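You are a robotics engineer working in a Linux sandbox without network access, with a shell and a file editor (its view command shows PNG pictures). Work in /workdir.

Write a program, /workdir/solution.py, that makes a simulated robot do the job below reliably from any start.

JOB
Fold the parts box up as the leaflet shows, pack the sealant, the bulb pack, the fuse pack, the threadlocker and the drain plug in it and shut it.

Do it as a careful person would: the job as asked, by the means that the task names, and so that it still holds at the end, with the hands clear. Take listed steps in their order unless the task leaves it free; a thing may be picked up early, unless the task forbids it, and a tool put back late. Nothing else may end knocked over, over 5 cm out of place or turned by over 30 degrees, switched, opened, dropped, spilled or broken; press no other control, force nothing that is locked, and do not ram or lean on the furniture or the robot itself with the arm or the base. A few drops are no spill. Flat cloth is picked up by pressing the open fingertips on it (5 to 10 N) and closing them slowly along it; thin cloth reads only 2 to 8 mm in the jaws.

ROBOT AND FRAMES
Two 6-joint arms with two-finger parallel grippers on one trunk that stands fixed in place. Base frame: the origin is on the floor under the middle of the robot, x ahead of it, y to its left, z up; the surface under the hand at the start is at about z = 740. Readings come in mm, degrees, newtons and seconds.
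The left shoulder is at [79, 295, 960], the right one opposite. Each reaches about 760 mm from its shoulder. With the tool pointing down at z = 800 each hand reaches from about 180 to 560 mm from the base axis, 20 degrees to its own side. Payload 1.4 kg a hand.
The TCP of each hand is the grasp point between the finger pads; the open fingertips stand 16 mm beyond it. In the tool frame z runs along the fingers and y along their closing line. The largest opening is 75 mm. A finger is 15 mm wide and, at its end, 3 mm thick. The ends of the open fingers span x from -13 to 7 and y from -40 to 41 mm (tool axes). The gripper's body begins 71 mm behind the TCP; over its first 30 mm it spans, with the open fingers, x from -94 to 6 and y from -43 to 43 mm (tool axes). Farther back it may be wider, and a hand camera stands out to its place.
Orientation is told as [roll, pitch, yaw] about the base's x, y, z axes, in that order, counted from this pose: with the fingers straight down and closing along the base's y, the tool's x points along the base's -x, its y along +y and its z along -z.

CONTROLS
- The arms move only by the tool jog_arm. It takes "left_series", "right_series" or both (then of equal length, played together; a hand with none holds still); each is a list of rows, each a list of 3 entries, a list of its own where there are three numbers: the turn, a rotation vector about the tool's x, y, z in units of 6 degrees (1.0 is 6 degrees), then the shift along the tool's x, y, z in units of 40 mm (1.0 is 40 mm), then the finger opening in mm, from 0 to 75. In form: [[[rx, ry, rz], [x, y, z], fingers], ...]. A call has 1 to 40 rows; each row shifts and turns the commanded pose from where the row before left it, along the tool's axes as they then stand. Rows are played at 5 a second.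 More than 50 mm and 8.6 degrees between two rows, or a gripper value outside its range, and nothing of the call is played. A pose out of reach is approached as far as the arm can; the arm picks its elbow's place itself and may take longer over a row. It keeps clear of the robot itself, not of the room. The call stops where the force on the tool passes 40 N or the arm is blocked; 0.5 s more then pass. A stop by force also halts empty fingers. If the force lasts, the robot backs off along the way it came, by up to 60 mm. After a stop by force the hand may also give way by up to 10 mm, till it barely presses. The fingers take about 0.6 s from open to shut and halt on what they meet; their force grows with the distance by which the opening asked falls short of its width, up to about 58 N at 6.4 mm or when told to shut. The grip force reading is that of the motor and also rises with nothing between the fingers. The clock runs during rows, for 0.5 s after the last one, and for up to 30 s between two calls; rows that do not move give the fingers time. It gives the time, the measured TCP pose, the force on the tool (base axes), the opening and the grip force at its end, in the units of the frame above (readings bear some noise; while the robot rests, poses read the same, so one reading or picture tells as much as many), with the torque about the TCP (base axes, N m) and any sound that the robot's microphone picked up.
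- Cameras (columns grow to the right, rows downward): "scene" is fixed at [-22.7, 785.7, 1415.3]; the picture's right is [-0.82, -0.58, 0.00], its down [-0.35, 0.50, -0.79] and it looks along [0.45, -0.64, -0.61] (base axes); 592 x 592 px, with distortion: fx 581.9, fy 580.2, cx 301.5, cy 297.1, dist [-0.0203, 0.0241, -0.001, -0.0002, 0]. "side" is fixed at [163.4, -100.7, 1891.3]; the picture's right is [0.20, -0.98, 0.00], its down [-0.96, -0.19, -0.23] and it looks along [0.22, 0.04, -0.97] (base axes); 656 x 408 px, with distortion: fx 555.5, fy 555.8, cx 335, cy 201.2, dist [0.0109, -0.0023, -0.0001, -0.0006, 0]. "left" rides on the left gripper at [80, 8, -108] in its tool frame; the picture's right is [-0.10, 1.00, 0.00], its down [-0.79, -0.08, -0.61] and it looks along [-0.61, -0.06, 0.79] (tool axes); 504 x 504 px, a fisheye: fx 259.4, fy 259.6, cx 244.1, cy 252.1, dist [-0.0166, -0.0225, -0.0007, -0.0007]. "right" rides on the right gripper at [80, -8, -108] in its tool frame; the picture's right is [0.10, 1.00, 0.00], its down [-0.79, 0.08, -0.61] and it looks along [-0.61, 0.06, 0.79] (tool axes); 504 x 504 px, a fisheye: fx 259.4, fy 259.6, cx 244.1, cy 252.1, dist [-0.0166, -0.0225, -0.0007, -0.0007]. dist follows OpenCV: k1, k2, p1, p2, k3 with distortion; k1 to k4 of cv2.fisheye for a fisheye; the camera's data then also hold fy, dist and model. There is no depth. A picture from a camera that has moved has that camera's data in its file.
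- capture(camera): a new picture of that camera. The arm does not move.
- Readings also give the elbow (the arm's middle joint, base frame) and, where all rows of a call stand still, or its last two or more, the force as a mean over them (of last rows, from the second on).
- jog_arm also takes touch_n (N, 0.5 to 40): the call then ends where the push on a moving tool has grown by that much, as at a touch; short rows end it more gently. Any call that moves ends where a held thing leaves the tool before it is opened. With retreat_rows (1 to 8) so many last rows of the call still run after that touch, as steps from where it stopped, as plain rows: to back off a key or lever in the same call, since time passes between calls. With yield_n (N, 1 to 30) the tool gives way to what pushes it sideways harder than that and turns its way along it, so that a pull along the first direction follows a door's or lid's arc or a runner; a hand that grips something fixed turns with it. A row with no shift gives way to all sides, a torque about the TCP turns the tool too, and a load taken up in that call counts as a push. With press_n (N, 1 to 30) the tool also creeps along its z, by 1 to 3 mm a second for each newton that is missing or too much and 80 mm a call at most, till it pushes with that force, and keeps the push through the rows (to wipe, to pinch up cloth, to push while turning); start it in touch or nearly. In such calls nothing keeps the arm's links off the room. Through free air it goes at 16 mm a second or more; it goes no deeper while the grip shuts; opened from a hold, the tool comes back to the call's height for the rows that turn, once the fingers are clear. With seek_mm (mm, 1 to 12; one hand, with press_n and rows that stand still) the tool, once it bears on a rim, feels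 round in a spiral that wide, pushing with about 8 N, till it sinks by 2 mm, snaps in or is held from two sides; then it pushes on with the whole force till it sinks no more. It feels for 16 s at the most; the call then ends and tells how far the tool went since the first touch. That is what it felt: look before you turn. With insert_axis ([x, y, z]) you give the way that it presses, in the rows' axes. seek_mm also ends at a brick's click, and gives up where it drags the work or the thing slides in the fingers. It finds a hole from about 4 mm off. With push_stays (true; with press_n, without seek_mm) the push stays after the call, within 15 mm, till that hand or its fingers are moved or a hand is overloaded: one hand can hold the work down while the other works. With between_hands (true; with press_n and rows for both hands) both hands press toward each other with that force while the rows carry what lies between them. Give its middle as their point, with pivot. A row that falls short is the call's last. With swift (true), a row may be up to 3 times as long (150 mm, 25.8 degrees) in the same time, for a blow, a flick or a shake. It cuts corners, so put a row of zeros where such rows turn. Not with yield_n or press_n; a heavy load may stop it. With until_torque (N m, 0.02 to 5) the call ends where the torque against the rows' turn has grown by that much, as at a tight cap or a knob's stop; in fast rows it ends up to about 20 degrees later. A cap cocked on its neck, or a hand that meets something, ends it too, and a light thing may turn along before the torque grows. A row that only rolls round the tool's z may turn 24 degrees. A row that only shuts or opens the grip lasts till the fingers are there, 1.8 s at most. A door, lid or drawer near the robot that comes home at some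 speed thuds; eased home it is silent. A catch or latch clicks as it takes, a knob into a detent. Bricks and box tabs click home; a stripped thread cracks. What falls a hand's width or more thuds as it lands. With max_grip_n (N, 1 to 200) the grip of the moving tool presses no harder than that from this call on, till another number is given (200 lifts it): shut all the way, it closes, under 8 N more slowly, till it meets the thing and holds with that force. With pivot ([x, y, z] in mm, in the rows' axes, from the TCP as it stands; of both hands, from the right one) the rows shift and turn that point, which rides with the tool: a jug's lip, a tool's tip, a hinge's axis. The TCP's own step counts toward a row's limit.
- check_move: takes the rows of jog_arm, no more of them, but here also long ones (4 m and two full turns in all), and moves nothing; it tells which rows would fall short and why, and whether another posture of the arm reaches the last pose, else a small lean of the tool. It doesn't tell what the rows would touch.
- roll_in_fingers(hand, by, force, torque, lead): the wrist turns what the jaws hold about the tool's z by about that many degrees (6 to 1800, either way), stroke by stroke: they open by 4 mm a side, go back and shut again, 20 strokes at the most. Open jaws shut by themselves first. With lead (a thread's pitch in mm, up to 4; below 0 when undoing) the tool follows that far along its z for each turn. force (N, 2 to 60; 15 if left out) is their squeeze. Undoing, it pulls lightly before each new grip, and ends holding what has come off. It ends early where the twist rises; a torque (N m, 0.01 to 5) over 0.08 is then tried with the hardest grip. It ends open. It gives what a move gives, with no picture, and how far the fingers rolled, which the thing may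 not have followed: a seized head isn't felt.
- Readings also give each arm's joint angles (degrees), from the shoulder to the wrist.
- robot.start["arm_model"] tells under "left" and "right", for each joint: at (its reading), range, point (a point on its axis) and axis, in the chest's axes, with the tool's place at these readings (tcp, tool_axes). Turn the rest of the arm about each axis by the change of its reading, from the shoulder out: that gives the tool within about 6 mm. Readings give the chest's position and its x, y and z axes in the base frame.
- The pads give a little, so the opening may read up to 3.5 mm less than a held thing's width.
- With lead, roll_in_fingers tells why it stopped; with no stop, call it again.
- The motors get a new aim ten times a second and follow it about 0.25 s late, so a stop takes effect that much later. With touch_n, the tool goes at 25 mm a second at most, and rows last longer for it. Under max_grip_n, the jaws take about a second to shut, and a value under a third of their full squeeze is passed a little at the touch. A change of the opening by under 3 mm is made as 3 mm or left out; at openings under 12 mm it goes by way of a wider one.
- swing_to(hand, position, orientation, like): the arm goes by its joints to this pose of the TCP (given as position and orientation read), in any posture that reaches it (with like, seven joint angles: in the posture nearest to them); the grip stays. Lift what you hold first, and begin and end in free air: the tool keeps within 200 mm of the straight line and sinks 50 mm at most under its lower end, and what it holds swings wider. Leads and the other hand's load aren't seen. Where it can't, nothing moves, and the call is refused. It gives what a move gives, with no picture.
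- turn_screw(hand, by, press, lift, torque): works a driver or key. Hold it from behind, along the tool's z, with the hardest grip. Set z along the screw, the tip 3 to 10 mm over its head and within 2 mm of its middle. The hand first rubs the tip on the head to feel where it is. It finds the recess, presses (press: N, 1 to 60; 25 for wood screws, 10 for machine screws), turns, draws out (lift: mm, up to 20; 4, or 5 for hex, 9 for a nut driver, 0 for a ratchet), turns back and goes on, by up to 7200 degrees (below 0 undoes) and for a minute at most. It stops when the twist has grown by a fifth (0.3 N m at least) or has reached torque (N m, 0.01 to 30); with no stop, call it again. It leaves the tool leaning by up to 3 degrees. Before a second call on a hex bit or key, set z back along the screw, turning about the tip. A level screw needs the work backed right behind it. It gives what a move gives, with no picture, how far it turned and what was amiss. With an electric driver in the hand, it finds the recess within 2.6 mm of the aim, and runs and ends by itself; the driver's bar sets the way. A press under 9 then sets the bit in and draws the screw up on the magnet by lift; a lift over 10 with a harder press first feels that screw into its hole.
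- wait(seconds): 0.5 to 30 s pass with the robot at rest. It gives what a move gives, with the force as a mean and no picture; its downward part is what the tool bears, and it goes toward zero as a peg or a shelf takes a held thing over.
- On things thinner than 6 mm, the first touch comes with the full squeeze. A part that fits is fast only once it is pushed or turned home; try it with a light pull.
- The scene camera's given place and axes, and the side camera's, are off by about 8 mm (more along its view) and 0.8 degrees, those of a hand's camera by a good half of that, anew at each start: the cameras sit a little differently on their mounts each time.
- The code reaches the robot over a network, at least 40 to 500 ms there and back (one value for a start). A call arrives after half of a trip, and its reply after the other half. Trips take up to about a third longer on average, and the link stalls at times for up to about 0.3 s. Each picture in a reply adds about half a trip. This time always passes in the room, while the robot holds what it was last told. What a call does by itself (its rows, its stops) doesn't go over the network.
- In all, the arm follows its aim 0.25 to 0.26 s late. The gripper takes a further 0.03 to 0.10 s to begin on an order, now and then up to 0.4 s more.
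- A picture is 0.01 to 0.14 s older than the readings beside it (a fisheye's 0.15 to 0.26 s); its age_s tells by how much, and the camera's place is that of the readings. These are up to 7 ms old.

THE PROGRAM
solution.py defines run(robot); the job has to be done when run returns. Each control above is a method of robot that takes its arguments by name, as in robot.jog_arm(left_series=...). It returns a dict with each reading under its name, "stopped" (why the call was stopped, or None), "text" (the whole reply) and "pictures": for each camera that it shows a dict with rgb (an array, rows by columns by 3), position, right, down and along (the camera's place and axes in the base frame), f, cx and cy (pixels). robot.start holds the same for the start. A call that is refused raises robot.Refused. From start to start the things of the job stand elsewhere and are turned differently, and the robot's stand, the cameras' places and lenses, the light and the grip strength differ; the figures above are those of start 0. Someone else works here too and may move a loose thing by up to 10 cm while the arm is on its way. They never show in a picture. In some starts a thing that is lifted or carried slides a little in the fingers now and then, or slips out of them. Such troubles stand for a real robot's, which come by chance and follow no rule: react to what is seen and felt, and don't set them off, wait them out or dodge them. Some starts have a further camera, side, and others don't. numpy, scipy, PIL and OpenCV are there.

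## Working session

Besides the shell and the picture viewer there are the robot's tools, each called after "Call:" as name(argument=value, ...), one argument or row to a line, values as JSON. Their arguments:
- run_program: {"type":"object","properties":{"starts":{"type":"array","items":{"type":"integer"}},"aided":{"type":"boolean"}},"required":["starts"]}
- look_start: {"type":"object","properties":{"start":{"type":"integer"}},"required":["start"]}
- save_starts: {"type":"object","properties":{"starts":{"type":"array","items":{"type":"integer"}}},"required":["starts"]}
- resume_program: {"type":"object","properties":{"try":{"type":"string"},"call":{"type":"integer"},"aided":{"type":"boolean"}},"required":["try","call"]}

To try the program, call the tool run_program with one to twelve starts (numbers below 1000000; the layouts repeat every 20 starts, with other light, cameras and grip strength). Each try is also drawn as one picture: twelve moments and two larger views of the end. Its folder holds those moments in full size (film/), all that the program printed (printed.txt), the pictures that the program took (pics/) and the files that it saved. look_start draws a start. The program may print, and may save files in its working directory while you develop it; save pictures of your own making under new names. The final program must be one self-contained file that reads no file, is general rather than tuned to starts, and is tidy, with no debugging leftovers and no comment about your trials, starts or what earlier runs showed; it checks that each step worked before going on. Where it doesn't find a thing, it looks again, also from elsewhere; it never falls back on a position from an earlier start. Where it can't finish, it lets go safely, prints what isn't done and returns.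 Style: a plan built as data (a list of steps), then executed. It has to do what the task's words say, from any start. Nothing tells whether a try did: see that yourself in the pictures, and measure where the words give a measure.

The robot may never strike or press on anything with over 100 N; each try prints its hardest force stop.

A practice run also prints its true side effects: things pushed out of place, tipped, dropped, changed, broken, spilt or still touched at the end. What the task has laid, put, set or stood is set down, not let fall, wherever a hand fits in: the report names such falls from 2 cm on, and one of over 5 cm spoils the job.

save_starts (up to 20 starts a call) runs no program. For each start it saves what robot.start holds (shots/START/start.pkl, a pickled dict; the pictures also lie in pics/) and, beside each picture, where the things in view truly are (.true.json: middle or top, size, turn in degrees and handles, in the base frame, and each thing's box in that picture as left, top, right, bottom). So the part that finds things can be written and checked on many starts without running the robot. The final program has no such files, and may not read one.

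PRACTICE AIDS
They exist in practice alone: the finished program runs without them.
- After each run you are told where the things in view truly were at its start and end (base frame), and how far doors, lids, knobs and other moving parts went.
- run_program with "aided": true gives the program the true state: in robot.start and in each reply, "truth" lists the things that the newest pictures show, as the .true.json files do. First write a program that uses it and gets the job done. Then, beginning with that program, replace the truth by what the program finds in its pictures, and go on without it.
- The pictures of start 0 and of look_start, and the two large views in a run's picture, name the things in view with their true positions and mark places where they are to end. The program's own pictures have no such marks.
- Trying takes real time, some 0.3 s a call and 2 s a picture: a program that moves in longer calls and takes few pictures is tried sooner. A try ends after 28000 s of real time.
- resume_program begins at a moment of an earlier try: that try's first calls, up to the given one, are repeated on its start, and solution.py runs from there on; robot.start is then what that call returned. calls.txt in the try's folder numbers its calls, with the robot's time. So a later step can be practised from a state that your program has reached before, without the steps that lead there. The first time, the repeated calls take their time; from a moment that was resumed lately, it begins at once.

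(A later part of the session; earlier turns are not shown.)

View /workdir/v/m.png

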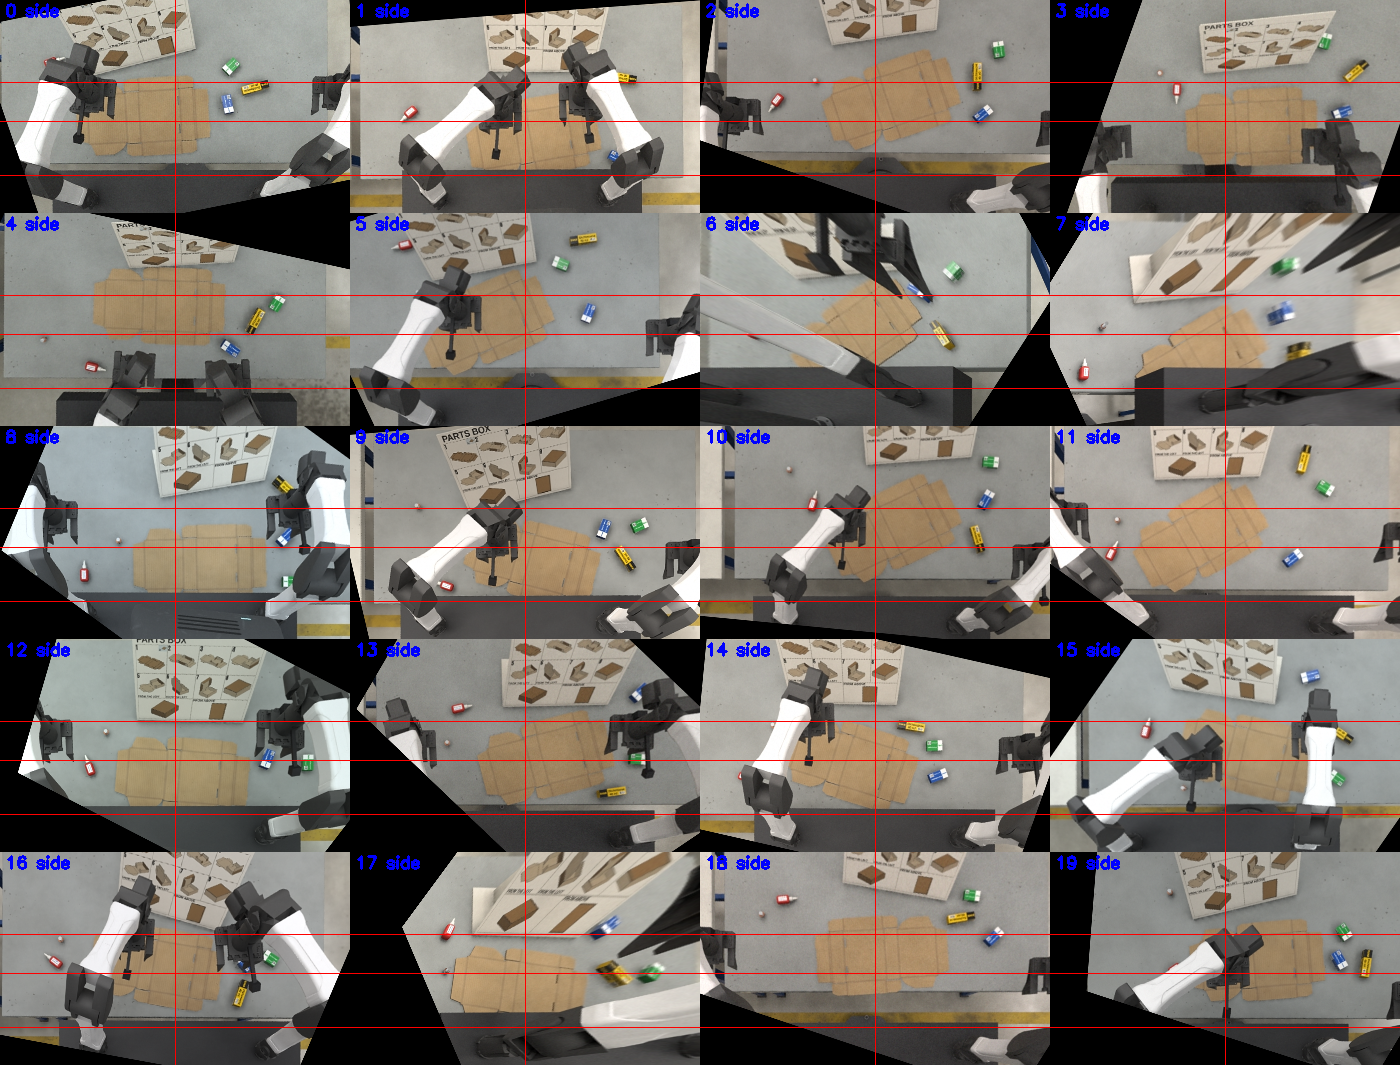

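```bash
cd /workdir/dev; python3 an3.py | grep -v dq; cat ../runs/004_start0/solution.py; python3 - <<'E'
import pickle,cv2,numpy as np
ims=[]
for i in range(20):
    s=pickle.load(open(f'../shots/{i}/start.pkl','rb'))
    p=s['pictures']['left' if i%2 else 'right']
    m=cv2.resize(p['rgb'][::-1,::-1,::-1],(390,390),interpolation=cv2.INTER_AREA).copy();cv2.putText(m,str(i),(5,25),0,.8,(0,0,255),2);ims.append(m)
    print(i,s['left_position'],s['right_position'],s['left_orientation'])
cv2.imwrite('../v/m.png',np.vstack([np.hstack(ims[i:i+5]) for i in range(0,20,5)]))
E
```

```text
left mount [  79.68    7.4  -108.13] [0.16 0.14 0.15]
0 rms [1.06 0.89 1.21 0.33 0.34 0.17] off [ 0.09  0.68 -0.27  0.5   0.47 -3.48] cam [ 0.79 -2.75 -4.99 -0.04 -0.21  0.06] 
   flex [0. 0. 0. 0. 0. 0.] bl [0. 0. 0. 0. 0. 0.] [0. 0. 0. 0. 0. 0.]
1 rms [0.94 0.92 1.03 0.29 0.32 0.19] off [ 0.11  0.32 -0.59  0.62  0.39 -3.48] cam [ 0.86 -3.21 -4.63 -0.01 -0.16  0.09] 
   flex [ 0.   -0.03 -0.06 -0.6   1.06  0.  ] bl [0. 0. 0. 0. 0. 0.] [0. 0. 0. 0. 0. 0.]
2 rms [0.95 0.93 1.02 0.28 0.32 0.19] off [ 0.1   0.22 -0.44  0.63  0.4  -3.49] cam [ 0.84 -3.2  -4.6  -0.02 -0.16  0.09] 
   flex [-0.   -0.03 -0.07 -0.43  1.5   0.  ] bl [ 0.   -0.1   0.19 -0.06 -0.07  0.  ] [0. 0. 0. 0. 0. 0.]
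3 rms [0.71 1.   0.8  0.31 0.24 0.17] off [ 0.14  0.31 -0.84  0.62  0.41 -3.44] cam [ 1.09 -2.82 -4.72 -0.04 -0.17  0.05] 
   flex [ 0.   -0.03 -0.16 -0.23  2.22 -0.  ] bl [-0.   -0.14  0.37 -0.03 -0.1   0.  ] [-0.18  0.09  0.14 -0.   -0.14  0.02]
right mount [  80.43   -7.49 -107.89] [0.15 0.16 0.17]
0 rms [1.09 0.95 0.99 0.24 0.21 0.21] off [ 0.49 -0.1   0.82 -1.41  1.29  2.83] cam [2.04 3.91 1.78 0.05 0.04 0.1 ] 
   flex [0. 0. 0. 0. 0. 0.] bl [0. 0. 0. 0. 0. 0.] [0. 0. 0. 0. 0. 0.]
1 rms [0.98 0.81 0.93 0.22 0.21 0.16] off [ 0.51 -1.03  0.35 -1.43  1.29  2.87] cam [2.1  2.94 3.1  0.06 0.01 0.07] 
   flex [ 0.   -0.05 -0.13 -0.39 -0.58  0.  ] bl [0. 0. 0. 0. 0. 0.] [0. 0. 0. 0. 0. 0.]
2 rms [0.98 0.81 0.92 0.22 0.21 0.16] off [ 0.51 -0.72  0.26 -1.44  1.29  2.87] cam [2.1  2.94 3.1  0.07 0.   0.07] 
   flex [ 0.   -0.05 -0.13 -0.39 -0.74 -0.  ] bl [ 0.    0.32 -0.11 -0.    0.02  0.  ] [0. 0. 0. 0. 0. 0.]
3 rms [0.81 0.95 0.65 0.22 0.17 0.16] off [ 0.5  -0.74  0.78 -1.5   1.29  2.81] cam [2.09 3.18 2.86 0.05 0.01 0.07] 
   flex [ 0.   -0.07  0.02 -0.38 -0.25  0.  ] bl [-0.    0.32 -0.34 -0.01 -0.03  0.  ] [-0.1  -0.07 -0.05 -0.07 -0.06 -0.08]
import sys; sys.path.insert(0,'/workdir/dev')
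from bot import *
def run(robot):
    b=Bot(robot)
    try:
        rng=np.random.default_rng(0)
        for h,o in (('right','left'),('left','right')):
            s=SIDE[h]
            b.goj(o,P([280,-450*s,950],[0,0,0]))
            n=0
            while n<22:
                T=P([rng.uniform(260,470),rng.uniform(-80,330),rng.uniform(800,900)],[rng.uniform(-30,30),rng.uniform(-25,25),rng.uniform(-90,90)])
                if ik(h,T)[1]<6: continue
                n+=1
                T0=T.copy();T0[2,3]=max(T[2,3],860)
                U=b.cmd[h].copy();U[2,3]=max(U[2,3],860)
                if ik(h,T0)[1]<3: T0=T
                if ik(h,U)[1]>3: b.go(h,U,quiet=True)
                b.goj(h,T0,g=[0,75,30][n%3],quiet=True)
                b.go(h,T);b.wait(0.6)
                b.cap(h)
                if n%2: b.cap('scene')
                else: b.cap('side')
            b.go(h,T_(b.cmd[h][:3,:3],b.cmd[h][:3,3]+[0,0,30]))
    finally: b.save()
0 [332.9, 214.4, 988.8] [346.2, -498.2, 951.6] [0.4, -0.3, 0.1]
1 [267.1, 62.7, 990.3] [289.3, -165.6, 1008.6] [0.1, -0.5, -0.2]
2 [297.1, 406.7, 949.8] [262.8, -585.4, 954.2] [0.5, 0.3, 0.2]
3 [306.9, 382.8, 951.1] [307.3, -246.5, 999.3] [0.5, 0.3, 0.1]
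4 [301.0, 134.8, 951.1] [295.8, -154.3, 1002.3] [0.2, 1.1, -0.4]
5 [357.3, 163.9, 952.2] [278.4, -442.6, 999.2] [-0.5, 0.1, -0.2]
6 [296.2, 155.2, 988.4] [273.4, -448.8, 973.4] [0.3, -0.4, -0.3]
7 [332.0, 209.6, 951.6] [285.5, -429.8, 984.9] [0.7, 0.8, -0.2]
8 [311.6, 362.6, 950.2] [331.1, -336.1, 951.5] [0.5, 0.6, 0.2]
9 [269.0, 54.3, 952.2] [210.0, -511.4, 981.2] [0.0, -0.6, -0.3]
10 [326.3, 77.0, 952.1] [213.0, -513.5, 982.7] [0.1, -0.4, -0.1]
11 [324.5, 524.7, 954.8] [265.5, -461.8, 981.9] [0.7, -0.2, 0.2]
12 [303.5, 392.6, 948.3] [299.2, -256.2, 1017.7] [0.5, 0.4, 0.1]
13 [302.0, 394.2, 950.7] [348.5, -251.7, 951.1] [0.5, 0.3, 0.1]
14 [380.6, 195.2, 952.2] [282.9, -438.6, 951.1] [-0.4, -0.1, -0.2]
15 [273.6, 1.9, 953.0] [348.8, -324.1, 951.9] [0.0, -0.5, -0.3]
16 [355.5, 170.8, 952.0] [306.4, -130.7, 1010.4] [0.0, -0.2, -0.2]
17 [267.1, 53.5, 952.2] [303.1, -250.7, 1018.1] [-0.6, 0.1, -0.2]
18 [341.2, 504.9, 953.7] [252.0, -475.6, 1000.1] [0.9, -0.2, 0.2]
19 [273.8, -8.1, 953.1] [178.7, -531.7, 986.3] [-0.1, -0.5, -0.2]
```

View /workdir/v/m.png

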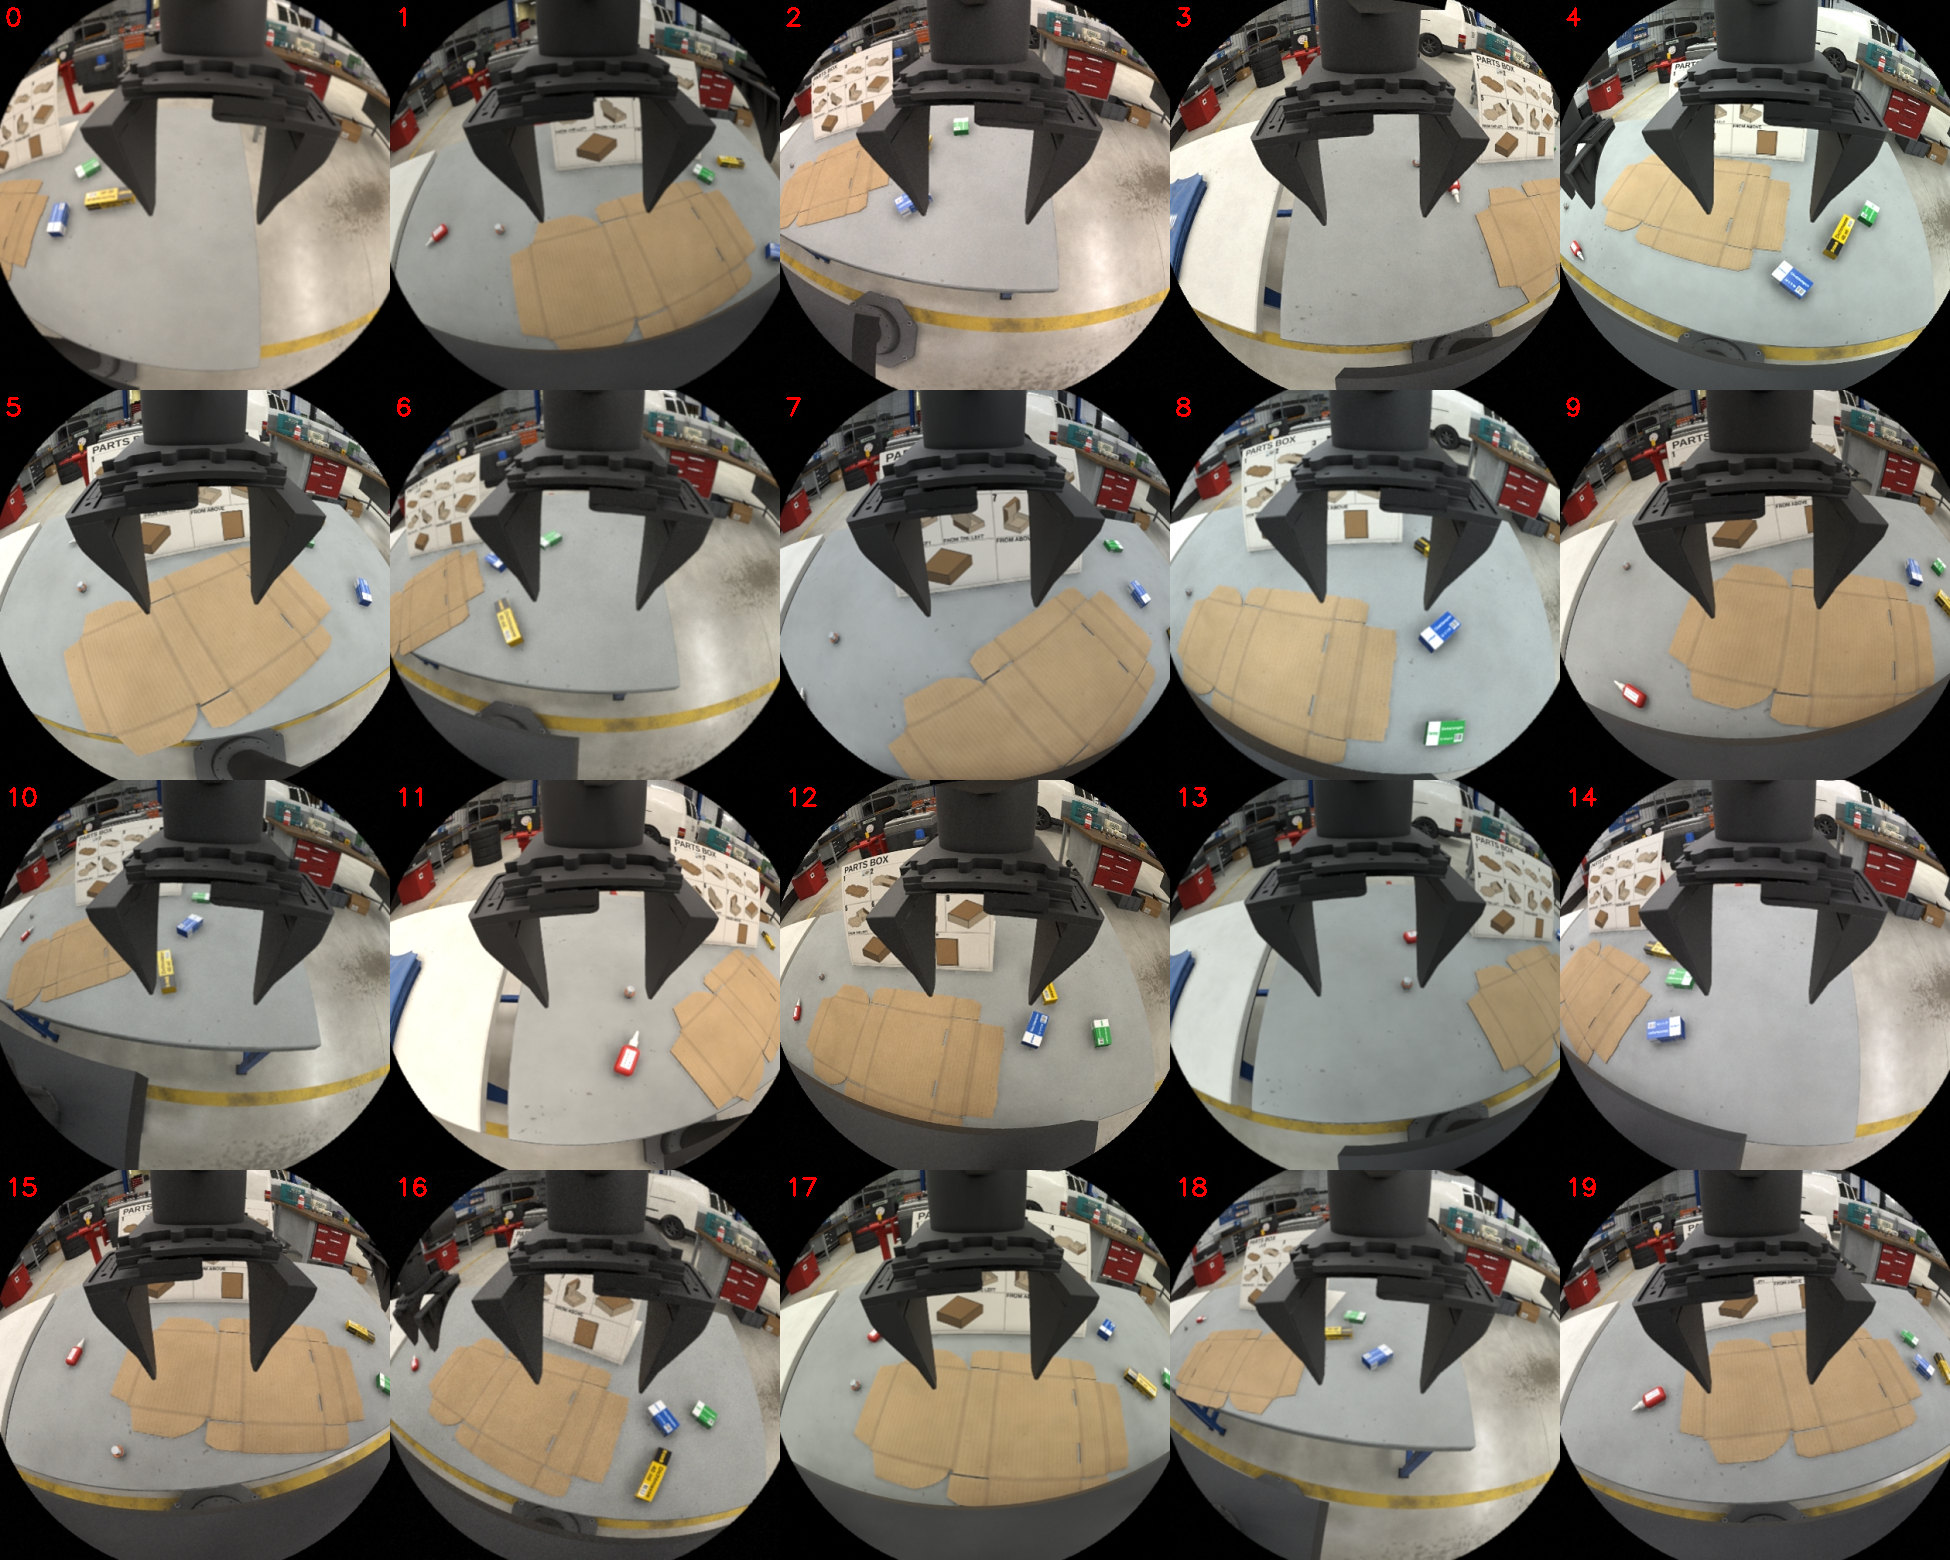

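```bash
cd /workdir/dev; python3 - <<'E'
import pickle,json,glob
print({(tuple(pickle.load(open(f'../shots/{i}/start.pkl','rb'))['chest position'])) for i in range(20)})
print({tuple(t['foot_top_z']) for i in range(20) for f in glob.glob(f'../shots/{i}/pics/*.true.json') for t in json.load(open(f))['things'] if t['name']=='parts box'})
E
python3 show.py 049 left,right 0 200 390; cat ../runs/049_start0/printed.txt
```

```text
{(-0.1, -0.1, 960.1), (0.1, -0.1, 959.9), (0.1, -0.0, 959.9), (0.1, -0.1, 960.0), (0.1, 0.0, 960.0), (0.0, -0.1, 960.0), (0.0, 0.0, 960.0), (-0.1, 0.1, 959.8), (-0.2, 0.0, 960.1), (-0.0, -0.2, 960.0), (-0.1, 0.1, 960.0), (-0.1, 0.0, 960.1), (-0.0, -0.2, 959.9), (-0.1, -0.1, 960.0), (0.0, 0.1, 960.1)}
{(740.0, 743.0)}
#13 {} [375. -17.] 1
#15 {} [373. -32.] 0
#17 {} [372. -37.] 0
#19 {}
#27 {'IW': 15, 'WT': 6} [373. -27.] 0
#34 {'FS': 14} [371. -26.] -1
#41 {'NS': 16} [372. -26.] -1
#49 {'FWi': 16} [371. -26.] 0
#56 {'NWi': 17} [373. -27.] -1
#63 {'flap': 20} [372. -33.] -1
#74 {'FFE': -38, 'FS': 95, 'FBE': -41} [371. -33.] -1
#82 {'NFE': -40, 'NS': 95, 'NBE': -40} [372. -33.] -1
#85 {}
#98 {'FBE': 86, 'FS': 92}
#107 {'NBE': 87, 'NS': 92}
#121 {'FFE': 87}
#130 {'NFE': 86}
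#139 {'IW': 18, 'FW': 49, 'NFE': 87}
  pk [  0.2 -67.1   1.7] [-3.2 -1.8  5.1] 39.2 #158 {'IW': 50, 'FW': 88, 'WT': 96, 'FFE': 90, 'NFE': 90}
  pk [  0.1 -69.6   4.3] [ 0.9 -0.3 -0.4] 27.0 #160 {'IW': 75, 'FW': 90, 'WT': 87}
  pk [  0.3 -76.7   6.4] [ 3.6 -0.2  3. ] 8.9 #162 {'IW': 112, 'WT': 68}
  pk -10 [  0.7 -77.9   4.6] [-3.9 -5.7  5.9] 11.9 #165 {'IW': 104, 'WT': 76}
  pk -15 [  1.1 -79.3   6.9] [-3.6 -6.9  8.3] 14.9 #167 {}
  pk -20 [  1.2 -80.9   8.5] [-4.2 -6.7  8.7] 18.6 #169 {}
  pk [ -0.8 -75.6  11.4] [ 4.7  2.3 -2.1] 50.5 #171 {'IW': 102, 'WT': 77}
#173 {} [373. -31.] -1
   SOUND 176 click, click
#178 {'WT': 89, 'IW': 90}
```

View /workdir/v/m.png

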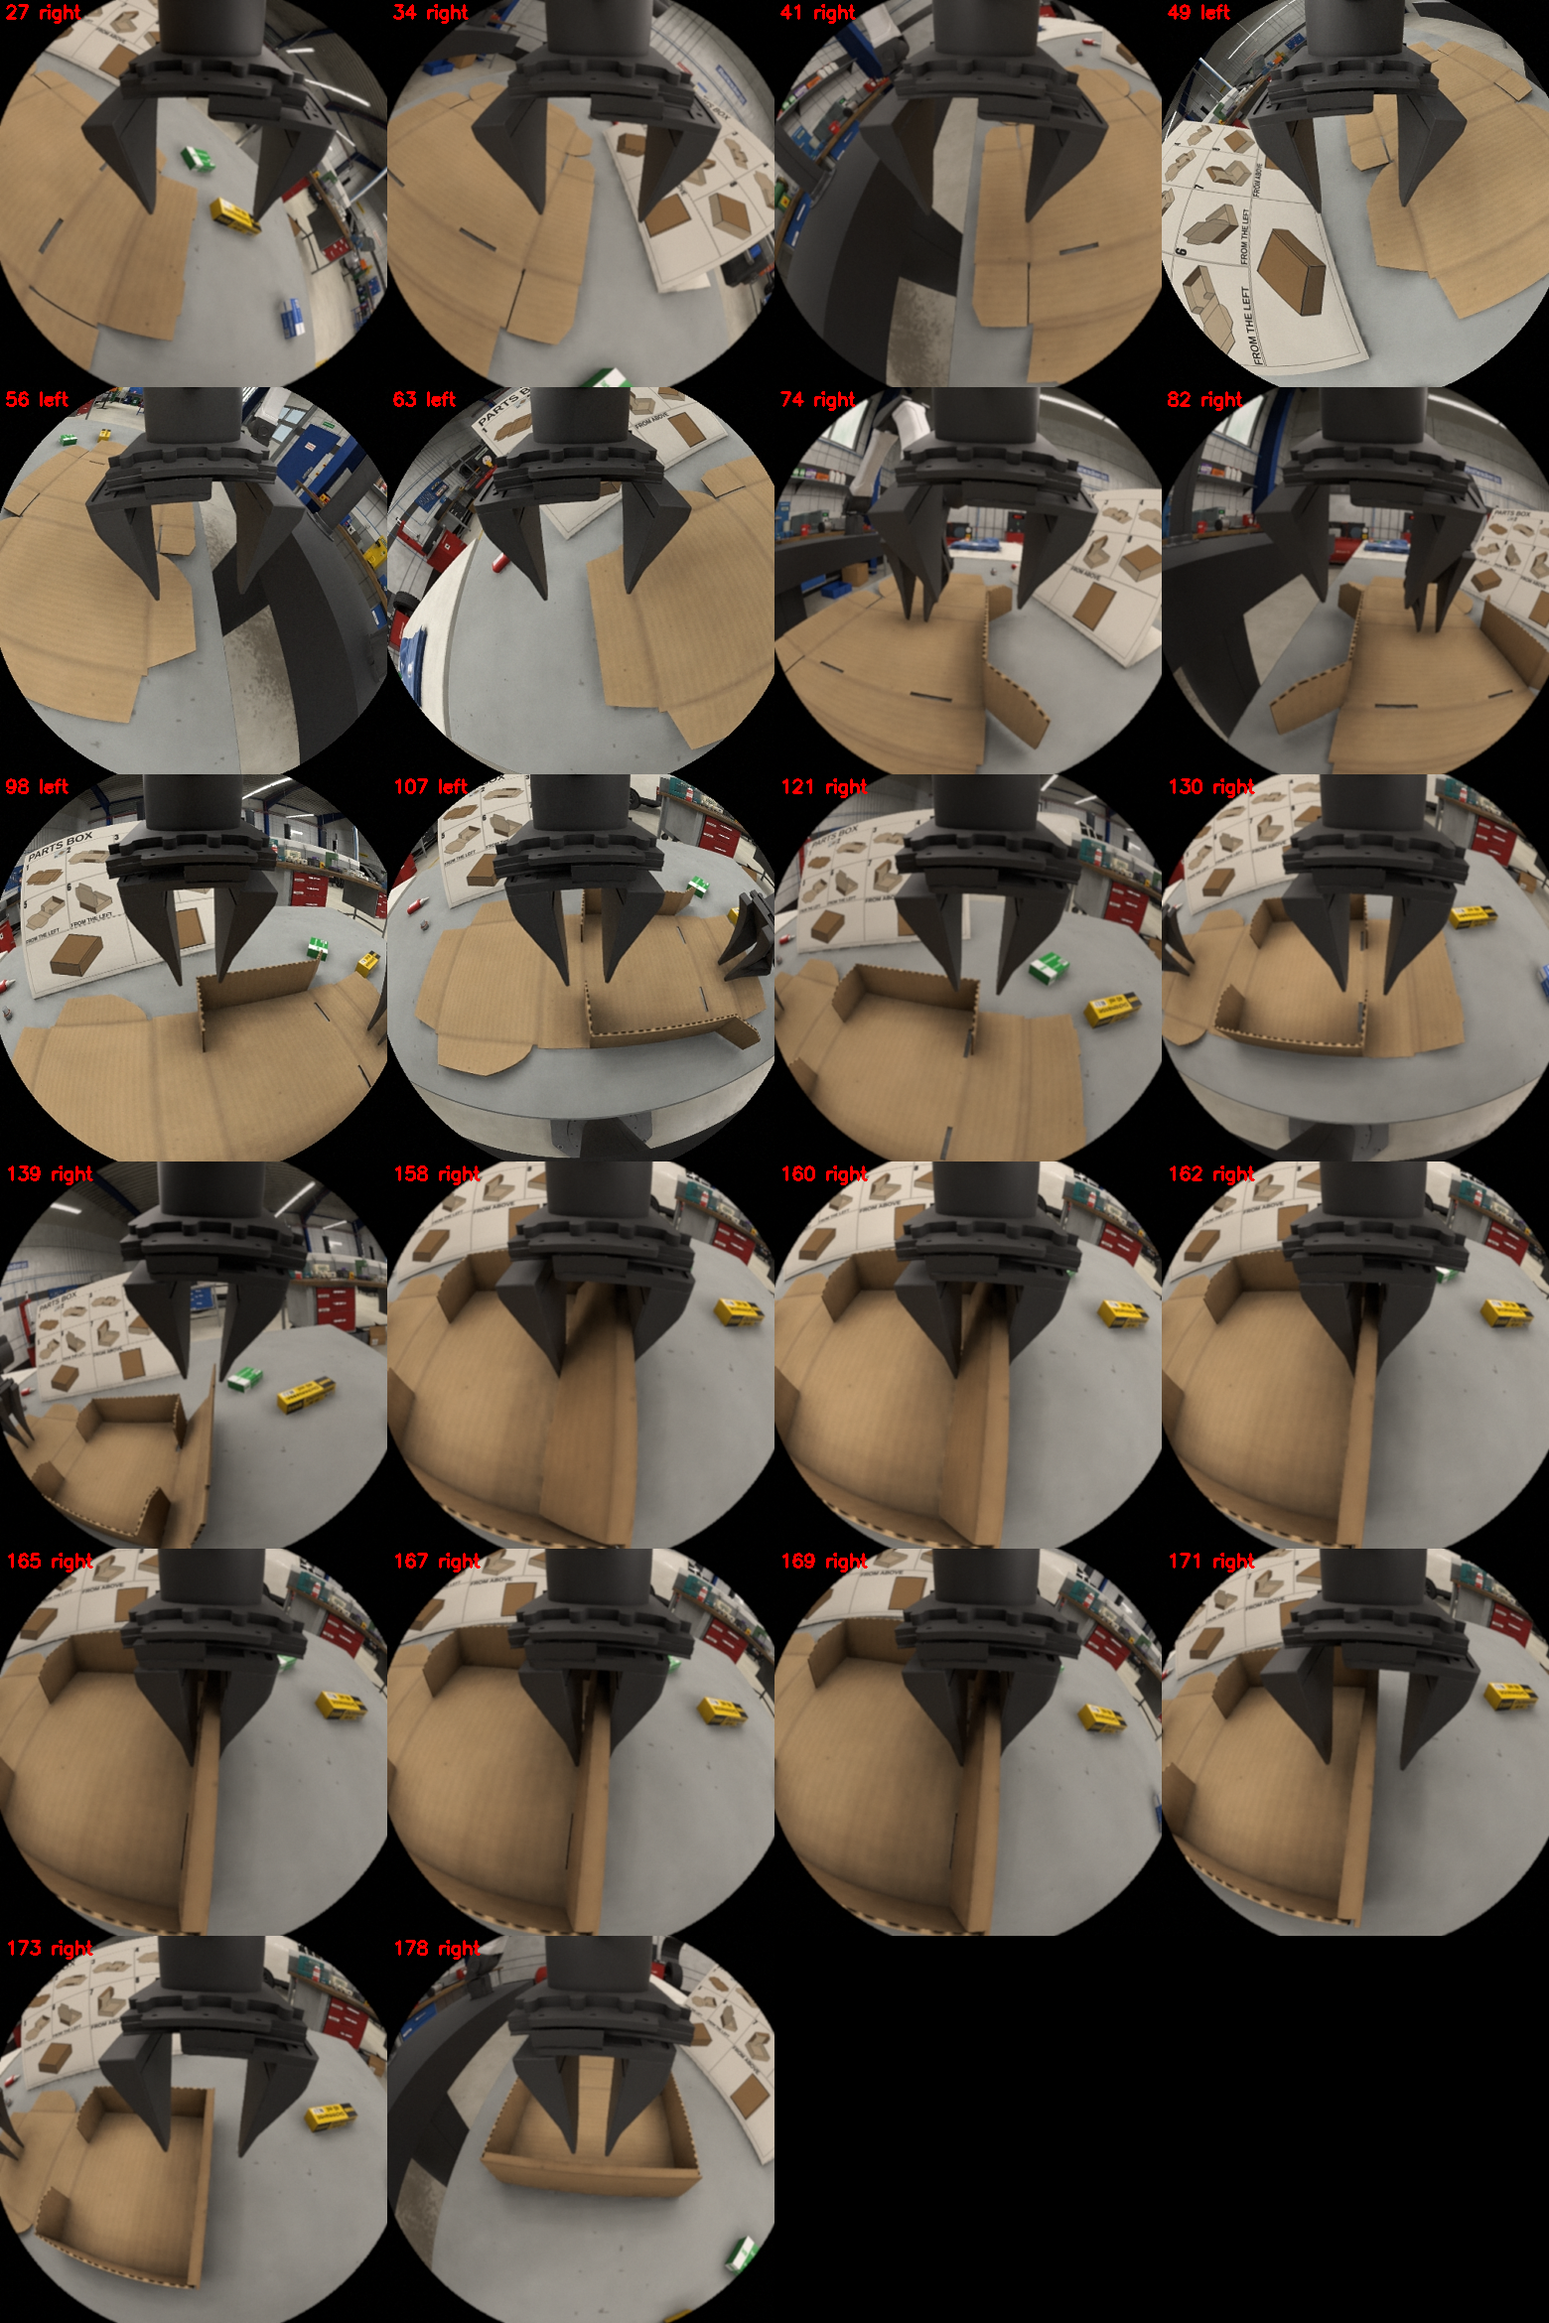

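```bash
cd /workdir; cat > src/p3_vision.py <<'E'
# ---------------------------------------------------------------- pictures

def camera_pose(picture):
    axes = np.array([picture["right"], picture["down"], picture["along"]], float).T
    return frame(Rotation.from_matrix(axes).as_matrix(), picture["position"])


def unit(vectors):
    return vectors / (np.linalg.norm(vectors, axis=-1, keepdims=True) + 1e-9)


def small_move(values, centre=np.zeros(3)):
    """A shift and a turn about `centre`, from six numbers."""
    R = turn(values[3:])
    return frame(R, centre - R @ centre + values[:3])


class View:
    """A picture, where it was taken from, and the balls of the robot that stand in its way."""

    def __init__(self, picture, pose, balls):
        self.lens, self.pose, self.eye = picture, pose, pose[:3, 3]
        self.balls = balls[np.linalg.norm(balls[:, :3] - self.eye, axis=1) > balls[:, 3] + 22]
        rgb = cv2.GaussianBlur(picture["rgb"].astype(np.float32), (0, 0), 0.6) + 8
        red, green, blue = np.log(rgb).transpose(2, 0, 1)
        self.light, self.warm, self.green = np.log(rgb.mean(axis=2)), red - blue, green - (red + blue) / 2

    def pixels(self, points):
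        x, y, z = np.moveaxis(apply(inverse(self.pose), points), -1, 0)
        k = self.lens["dist"]
        if self.lens["model"] == "fisheye":
            radius = np.hypot(x, y) + 1e-9
            angle = np.minimum(1.5, np.arctan2(radius, z))
            scale = angle * np.polyval([*k[3::-1], 1], angle ** 2) / radius
            u, v = x * scale, y * scale
        else:
            x, y = np.clip([x, y] / np.maximum(z, 1), -2, 2)
            square = x * x + y * y
            scale = np.polyval([k[4], k[1], k[0], 1], square)
            u = x * scale + 2 * k[2] * x * y + k[3] * (square + 2 * x * x)
            v = y * scale + 2 * k[3] * x * y + k[2] * (square + 2 * y * y)
        return np.stack([self.lens["f"] * u + self.lens["cx"], self.lens["fy"] * v + self.lens["cy"]], axis=-1)

    def shows(self, points):
        """Which of the points (n, 3) lie in the picture and are not hidden by the robot."""
        pixels, sight = self.pixels(points), points - self.eye
        far = np.linalg.norm(sight, axis=1)
        shown = ((pixels > 3) & (pixels < vec(*self.light.shape[::-1]) - 4)).all(axis=1)
        shown &= sight @ self.pose[:3, 2] > 0.47 * far
        sight = sight / far[:, None]
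        for *centre, radius in self.balls:
            along = sight @ (centre - self.eye)
            shown &= (along < 0) | (along > far + radius) | (norm(centre - self.eye) ** 2 - along ** 2 > (radius + 3) ** 2)
        for low, high in [CHEST_PLATE]:
            first, last = np.sort([(low - self.eye) / (sight + 1e-9), (high - self.eye) / (sight + 1e-9)], axis=0)
            shown &= np.maximum(0, first.max(axis=1)) > np.minimum(far, last.min(axis=1))
        return shown

    @staticmethod
    def values(image, pixels):
        flat = pixels.reshape(len(pixels), -1, 2).astype(np.float32)
        return cv2.remap(image, flat, None, cv2.INTER_LINEAR, borderMode=cv2.BORDER_REPLICATE).reshape(pixels.shape[:-1])


# ---------------------------------------------------------------- finding the box by its edges

OUTLINE, FLUTES, SHADE = range(3)       # how an edge shows: card against grey, a dashed cut, card against card
PANEL_NAMES = list(PANELS)
Edges = namedtuple("Edges", "panel point along outward kind")


def rim_pieces(length=9.0):
    """Short pieces of every panel's rim: the panel, the panel joined on there or -1, the middle, the way out."""
    pieces = []
    for index, (name, panel) in enumerate(PANELS.items()):
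        kin = [other for other in PANELS if other == panel.parent or PANELS[other].parent == name]
        for a, b in zip(panel.outline, np.roll(panel.outline, -1, axis=0)):
            count, out = int(norm(b - a) / length), unit(vec(b[1] - a[1], a[0] - b[0]))
            out = -out if inside_outline(((a + b) / 2 + 0.5 * out)[None], panel.outline)[0] else out
            for point in (a + (b - a) * (k + 0.5) / count for k in range(count)):
                joined = [other for other in kin if inside_outline((point + out)[None], PANELS[other].outline)[0]]
                pieces.append((index, PANEL_NAMES.index(joined[0]) if joined else -1, *point, CARD / 2, *out, 0))
    pieces = np.array(pieces)
    return pieces[:, 0].astype(int), pieces[:, 1].astype(int), pieces[:, 2:5], pieces[:, 5:]


RIM_PANEL, RIM_JOINED, RIM_POINT, RIM_OUT = rim_pieces()


def carried_by(name):
    """The numbers of a panel and of those that hang on it."""
    return [PANEL_NAMES.index(name)] + [k for other in HINGED if PANELS[other].parent == name for k in carried_by(other)]


def placed(frames, panel, points, share=1.0):
    """Points (share 1) or directions (share 0) of panels, in the base frame."""
    return np.einsum("nij,nj->ni", frames[panel, :3, :3], points) + share * frames[panel, :3, 3]


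def first_panel(frames, eye, points, skip=-1):
    """The first panel on the line of sight through each point, or -1, and how far beyond the point it lies."""
    far = np.linalg.norm(points - eye, axis=1)
    found, beyond = np.full(len(points), -1), np.full(len(points), np.inf)
    for index, panel in enumerate(PANELS.values()):
        start = apply(inverse(frames[index]), eye)
        sight = (points - eye) @ frames[index, :3, :3]
        share = (CARD / 2 - start[2]) / (sight[:, 2] + 1e-9)
        hit = start[:2] + share[:, None] * sight[:, :2]
        near = (hit > panel.outline.min(axis=0)).all(axis=1) & (hit < panel.outline.max(axis=0)).all(axis=1)
        near = np.flatnonzero(near & (share > 0) & ((share - 1) * far < beyond) & (index != skip))
        near = near[inside_outline(hit[near], panel.outline)]
        found[near], beyond[near] = index, (share[near] - 1) * far[near]
    return found, beyond


def visible_edges(frames, view, panels=None):
    """The pieces of rim that the view should show, with the way to the outside of each in the picture."""
    chosen = np.isin(RIM_PANEL, panels) if panels else slice(None)
    panel, joined, middle, out = RIM_PANEL[chosen], RIM_JOINED[chosen], RIM_POINT[chosen], RIM_OUT[chosen]
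    along = np.cross(Z, out)
    sight = view.eye - placed(frames, panel, middle)
    far = np.linalg.norm(sight, axis=1)
    facing, above = ((sight * placed(frames, panel, axis, 0)).sum(axis=1) / far for axis in (out, 0 * out + Z))
    face = np.where((facing > 0) == (above > 0), -1, 1)[:, None] * Z
    rim = middle + face * CARD / 2
    across = unit(np.cross(sight, placed(frames, panel, along, 0)))
    across *= np.sign((across * placed(frames, panel, out + face, 0)).sum(axis=1))[:, None]
    points = placed(frames, panel, rim)
    beside, depth = first_panel(frames, view.eye, points + 3.5 * across, panel)
    clear = view.shows(points) & view.shows(points + 4 * across) & (points[:, 2] > TABLE - 6)
    clear &= (first_panel(frames, view.eye, points - 2 * across, panel)[1] > -3) & (depth > -3)
    kinds = {OUTLINE: beside < 0,
             FLUTES: (joined < 0) & (abs(out[:, 0]) > 0.7) & (facing > 0.45) & (far < 1.7 * view.lens["f"]),
             SHADE: (beside >= 0) & (beside != joined) & (depth > 8) & ((facing < 0.2) | (abs(out[:, 0]) < 0.7))}
    picks = [np.flatnonzero(clear & kinds[kind]) for kind in kinds]
    kind, pick = np.repeat(list(kinds), list(map(len, picks))), np.concatenate(picks)
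    outward = unit(view.pixels(points[pick] + across[pick]) - view.pixels(points[pick]))
    return Edges(panel[pick], np.where((kind == FLUTES)[:, None], middle[pick], rim[pick]), along[pick], outward, kind)


def edge_strength(frames, view, edges, reach):
    """How much the picture looks like each edge, from 0 to 1, at steps of half a pixel across it."""
    centres, along = placed(frames, edges.panel, edges.point), placed(frames, edges.panel, edges.along, 0)
    line = view.pixels(centres[:, None] + np.linspace(-3.6, 3.6, 5)[:, None] * along[:, None])
    offsets = np.arange(-2 * reach - 3, 2 * reach + 4) / 2
    pixels = line[:, :, None] + offsets[:, None] * edges.outward[:, None, None]
    warm, light = view.values(view.warm, pixels).mean(axis=1), view.values(view.light, pixels)
    shade, dashes = light.mean(axis=1), light.std(axis=1)
    strength = np.choose(edges.kind[:, None], [
        (warm[:, :-6] - warm[:, 6:]) / 0.3,
        (dashes[:, 2:-4] + dashes[:, 3:-3] + dashes[:, 4:-2] - 0.06) / 0.3,
        abs(shade[:, :-6] - shade[:, 6:]) / 0.4])
    return offsets[3:-3], np.tanh(np.maximum(0, strength))


def edge_score(box, view, panels=None, reach=2):
    """How many pieces of rim the picture bears out, less a toll for each that it should show."""
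    frames = box.frames()
    edges = visible_edges(frames, view, panels)
    if not len(edges.kind):
        return 0.0
    return float((edge_strength(frames, view, edges, reach)[1].max(axis=1) - 0.3).sum())


Fit = namedtuple("Fit", "box doubt found share")


def fit_box(box, view, leeway, reaches=(14, 9, 6, 4, 3)):
    """Moves the box and its creases until its edges lie on those in the picture.

    `leeway` tells how far each of the six pose numbers ("pose") and each named crease may be off. The fit
    holds the moved box, each crease's remaining doubt, the count of edges found and their share of those sought.
    """
    names = [name for name in leeway if name != "pose"]
    spread = vec(*leeway["pose"], *(leeway[name] for name in names))
    centre = box.pose[:3, 3]

    def moved(values):
        changes = {name: box.angles[name] + change for name, change in zip(names, values[6:])}
        return Box(small_move(values[:6], centre) @ box.pose, box.angles | changes)

    values = np.zeros(len(spread))
    for reach in reaches:
        frames = moved(values).frames()
        edges = visible_edges(frames, view)
        if len(edges.kind) < 10:
            return Fit(box, dict(zip(names, spread[6:])), 0, 0.0)
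        offsets, strength = edge_strength(frames, view, edges, reach)
        here = view.pixels(placed(frames, edges.panel, edges.point))
        slopes = np.array([((view.pixels(placed(moved(values + 0.1 * step).frames(), edges.panel, edges.point)) - here)
                            * edges.outward).sum(axis=1) / 0.1 for step in np.eye(len(values))]).T
        inner = strength[:, 1:-1]
        peaks = np.where((inner >= strength[:, :-2]) & (inner > strength[:, 2:]) & (inner > 0.25), inner, 0)
        change, rows = np.zeros(len(values)), np.arange(len(peaks))
        for width in np.geomspace(reach, max(0.7, reach / 5), 8):
            off = offsets[1:-1] - (slopes @ change)[:, None]
            best = (peaks ** 2 / (1 + (off / width) ** 2)).argmax(axis=1)
            miss = off[rows, best]
            weight = peaks[rows, best] ** 2 / (1 + (miss / width) ** 2) ** 2 * np.where(edges.kind == SHADE, 0.3, 1)
            weight /= max(1.5, width) ** 2
            normal = slopes.T @ (slopes * weight[:, None]) + np.diag(spread ** -2.0)
            change += np.linalg.solve(normal, slopes.T @ (weight * miss) - (values + change) / spread ** 2)
        values += change
    found = (peaks[rows, best] > 0) & (abs(miss) < 1.6)
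    doubt = np.sqrt(np.diag(np.linalg.inv(normal)))[6:]
    return Fit(moved(values), dict(zip(names, doubt)), int(found.sum()), float(found[edges.kind != SHADE].mean()))


def search_crease(box, view, name, low, high):
    """The angle of one crease that the picture bears out best."""
    angles = np.arange(low, high + 1, 2.5)
    scores = [edge_score(Box(box.pose, box.angles | {name: angle}), view, carried_by(name)) for angle in angles]
    return float(angles[np.argmax(scores)])


E
python3 - <<'E'
s=open('/workdir/src/p2_box.py').read()
s=s.replace('''    def __init__(self, pose):
        self.pose = pose
        self.angles = dict.fromkeys(HINGED, 0.0)
''','''    def __init__(self, pose, angles=None):
        self.pose = pose
        self.angles = angles or dict.fromkeys(HINGED, 0.0)
''')
s=s.replace('''        return {name: self.pose @ T for name, T in panel_frames(self.angles).items()}''','''        return self.pose @ np.array(list(panel_frames(self.angles).values()))''')
s=s.replace("for name, T in self.frames().items())","for name, T in zip(PANELS, self.frames()))")
open('/workdir/src/p2_box.py','w').write(s)
E
cat > dev/vt.py <<'E'
from lib import *
import glob,time
def load(run): return pickle.load(open(sorted(glob.glob('/workdir/runs/'+run+'*'))[-1]+'/log.pkl','rb'))
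def views(log,cal=CAL0):
    st=log[0][2];M={h:inverse(read_pose(st,h))@camera_pose(st['pictures'][h]) for h in SIDE};last=st
    for i,(n,k,r) in enumerate(log):
        if 'left_position' in r: last=r
        if n=='capture' and k['camera'] in SIDE:
            h=k['camera'];p=r['pictures'][h]
            q={a:joints_for(SIDE[a],read_pose(last,a))[0]+cal[a][0] for a in SIDE}
            q[h]=joints_for(SIDE[h],camera_pose(p)@inverse(M[h]))[0]+cal[h][0]
            balls=np.vstack([arm_balls(SIDE[a],q[a],last[a+'_grip_width']) for a in SIDE])
            yield i,h,View(p,forward(SIDE[h],q[h])@M[h]@small_move(cal[h][1]),balls),r,k
def draw(view,box,W=504,text=''):
    m=cv2.resize(view.lens['rgb'][:,:,::-1],None,fx=W/504,fy=W/504,interpolation=cv2.INTER_CUBIC).copy();fr=box.frames();e=visible_edges(fr,view)
    for p,k in zip((view.pixels(placed(fr,e.panel,e.point))+.5)*W/504-.5,e.kind): cv2.circle(m,tuple((p*16).astype(int)),22,[(0,0,255),(0,255,0),(255,0,0)][k],-1,cv2.LINE_AA,4)
    m=m[::-1,::-1].copy();cv2.putText(m,text,(5,18),0,.6,(0,255,255),2);return m
def sheet(ims,n):
    ims=list(ims)
    while len(ims)%n: ims.append(ims[0]*0)
    cv2.imwrite('/workdir/v/m.png',np.vstack([np.hstack(ims[i:i+n]) for i in range(0,len(ims),n)]))
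if __name__=='__main__':
    log=load(sys.argv[1]);lo,hi=int(sys.argv[2]),int(sys.argv[3]);true=Box(np.eye(4));rng=np.random.default_rng(0);ims=[];V={i:(h,v) for i,h,v,r,k in views(log)}
    for i,(n,k,r) in enumerate(log):
        if 'truth' not in r or n not in('capture','start'): continue
        if i: true.angles.update(k['extra']['angles']) if not i%1000 else None
        old=dict(true.angles);true.angles.update(truth_into(true,r['truth']))
        if i not in V or not lo<=i<=hi: continue
        h,v=V[i];ch=[n for n in HINGED if abs(old[n]-true.angles[n])>5];t=time.time()
        g=Box(small_move(rng.uniform(-1,1,6)*[8,8,0,0,0,1.5],true.pose[:3,3])@true.pose,dict(true.angles))
        for n in ch: g.angles[n]+=rng.uniform(-12,12)
        lee={'pose':(12,12,1.5,.4,.4,2.5)}|{n:15 if n in ch else 2 for n in HINGED if n in ch or abs(true.angles[n])>5}
        F=fit_box(g,v,lee);g=F.box
        for n in ch: g.angles[n]=search_crease(g,v,n,true.angles[n]-30+.7,true.angles[n]+30)
        F=fit_box(g,v,lee,(5,4,3));d=F.box.pose@inverse(true.pose)
        print(i,h[0],F.found,round(F.share,2),F.box.pose[:3,3]-true.pose[:3,3],turn_of(d[:3,:3]),' '.join(f"{'*'*(n in ch)}{short(n)}{true.angles[n]:.0f}:{F.box.angles[n]-true.angles[n]:+.1f}~{F.doubt[n]:.1f}" for n in F.doubt if n in ch or abs(F.box.angles[n]-true.angles[n])>1.5),round(time.time()-t,1))
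        ims.append(draw(v,F.box,text=str(i)))
    sheet(ims[:12],3)
E
cd dev; python3 vt.py 049 0 200
```

```text
27 r 62 0.97 [-3.2 -2.4 -1.8] [-0.2  0.2  0.3] *WT6:-0.1~9.1 *IW15:+3.2~11.1 0.3
34 r 90 0.99 [ 0.1 -0.8 -0.2] [0.  0.  0.3] *FS14:-0.5~3.1 0.2
41 r 73 0.99 [-2.  -0.5 -1.3] [-0.3  0.2  0.7] *NS16:+0.7~4.6 0.2
49 l 100 0.97 [-0.7  0.6 -0.2] [-0.2 -0.   0.3] *FWi16:+3.4~6.2 0.2
56 l 87 0.92 [-5.4 -0.2 -0.3] [ 0.   0.3 -0.1] *NWi17:+2.4~5.0 0.2
63 l 56 0.92 [-2.9  2.9 -1.1] [-0.1  0.1 -0.2] *flap20:+1.1~4.0 0.2
74 r 91 0.8 [ 2.4 -1.   0. ] [-0.1  0.2 -0.1] *FS95:+1.2~0.8 *FFE-38:+1.5~0.9 *FBE-41:+2.9~3.5 0.5
82 r 129 0.87 [-0.5 -0.8 -2.5] [ 0.1  0.6 -0. ] *NS95:+0.8~0.7 *NFE-40:+0.9~0.9 *NBE-40:+1.1~1.9 0.5
98 l 108 0.94 [ 1.7 -3.4  0.2] [-0.2 -0.   0.6] *FBE86:+0.0~1.3 0.2
107 l 179 0.96 [ 0.8 -0.8  0.9] [-0.   0.3  0.5] *NBE87:-0.1~1.2 0.2
121 r 102 0.94 [-0.3  0.2 -1.1] [-0.3  0.1  0.5] *FFE87:+0.7~1.2 0.2
130 r 144 0.93 [-0.8 -1.5 -1.6] [-0.6  0.3  0.3] *NFE86:+0.7~1.6 0.2
139 r 107 0.8 [-2.3 -1.7 -1.8] [-0.3  0.4  0.1] *FW49:-0.7~1.2 0.3
158 r 45 0.77 [-8.2 -5.2 -0.7] [-0.2  0.1  0.3] *FW88:+4.2~1.0 *WT96:+13.7~10.3 *IW50:-6.1~11.2 0.5
160 r 48 0.72 [-3.7 -0.9 -1.1] [-0.3  0.1  0.4] *WT87:-6.5~10.5 *IW75:+29.6~10.4 0.4
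162 r 58 0.65 [-2.9  0.8 -1.2] [-0.3  0.2  0.3] *WT68:+17.4~10.7 *IW112:-5.0~10.5 0.4
165 r 58 0.67 [-3.6 -0.3 -1.5] [-0.2  0.2  0.5] *WT76:+28.3~10.1 *IW104:-10.3~10.2 0.4
167 r 34 0.72 [-4.8 -0.4 -1.3] [-0.2  0.1  0.7]  0.1
169 r 39 0.9 [-4.5 -0.3 -0.7] [-0.1  0.1  0.6]  0.1
171 r 83 0.74 [-1.7 -1.6 -1.2] [-0.1  0.1  0.3]  0.1
173 r 173 0.9 [-2.1 -1.5 -1.1] [-0.3  0.3  0.3]  0.1
178 r 126 0.9 [-0.8 -0.6  0.1] [-0.1  0.   0.5] *WT89:+10.0~8.9 *IW90:-0.9~9.6 0.4
```

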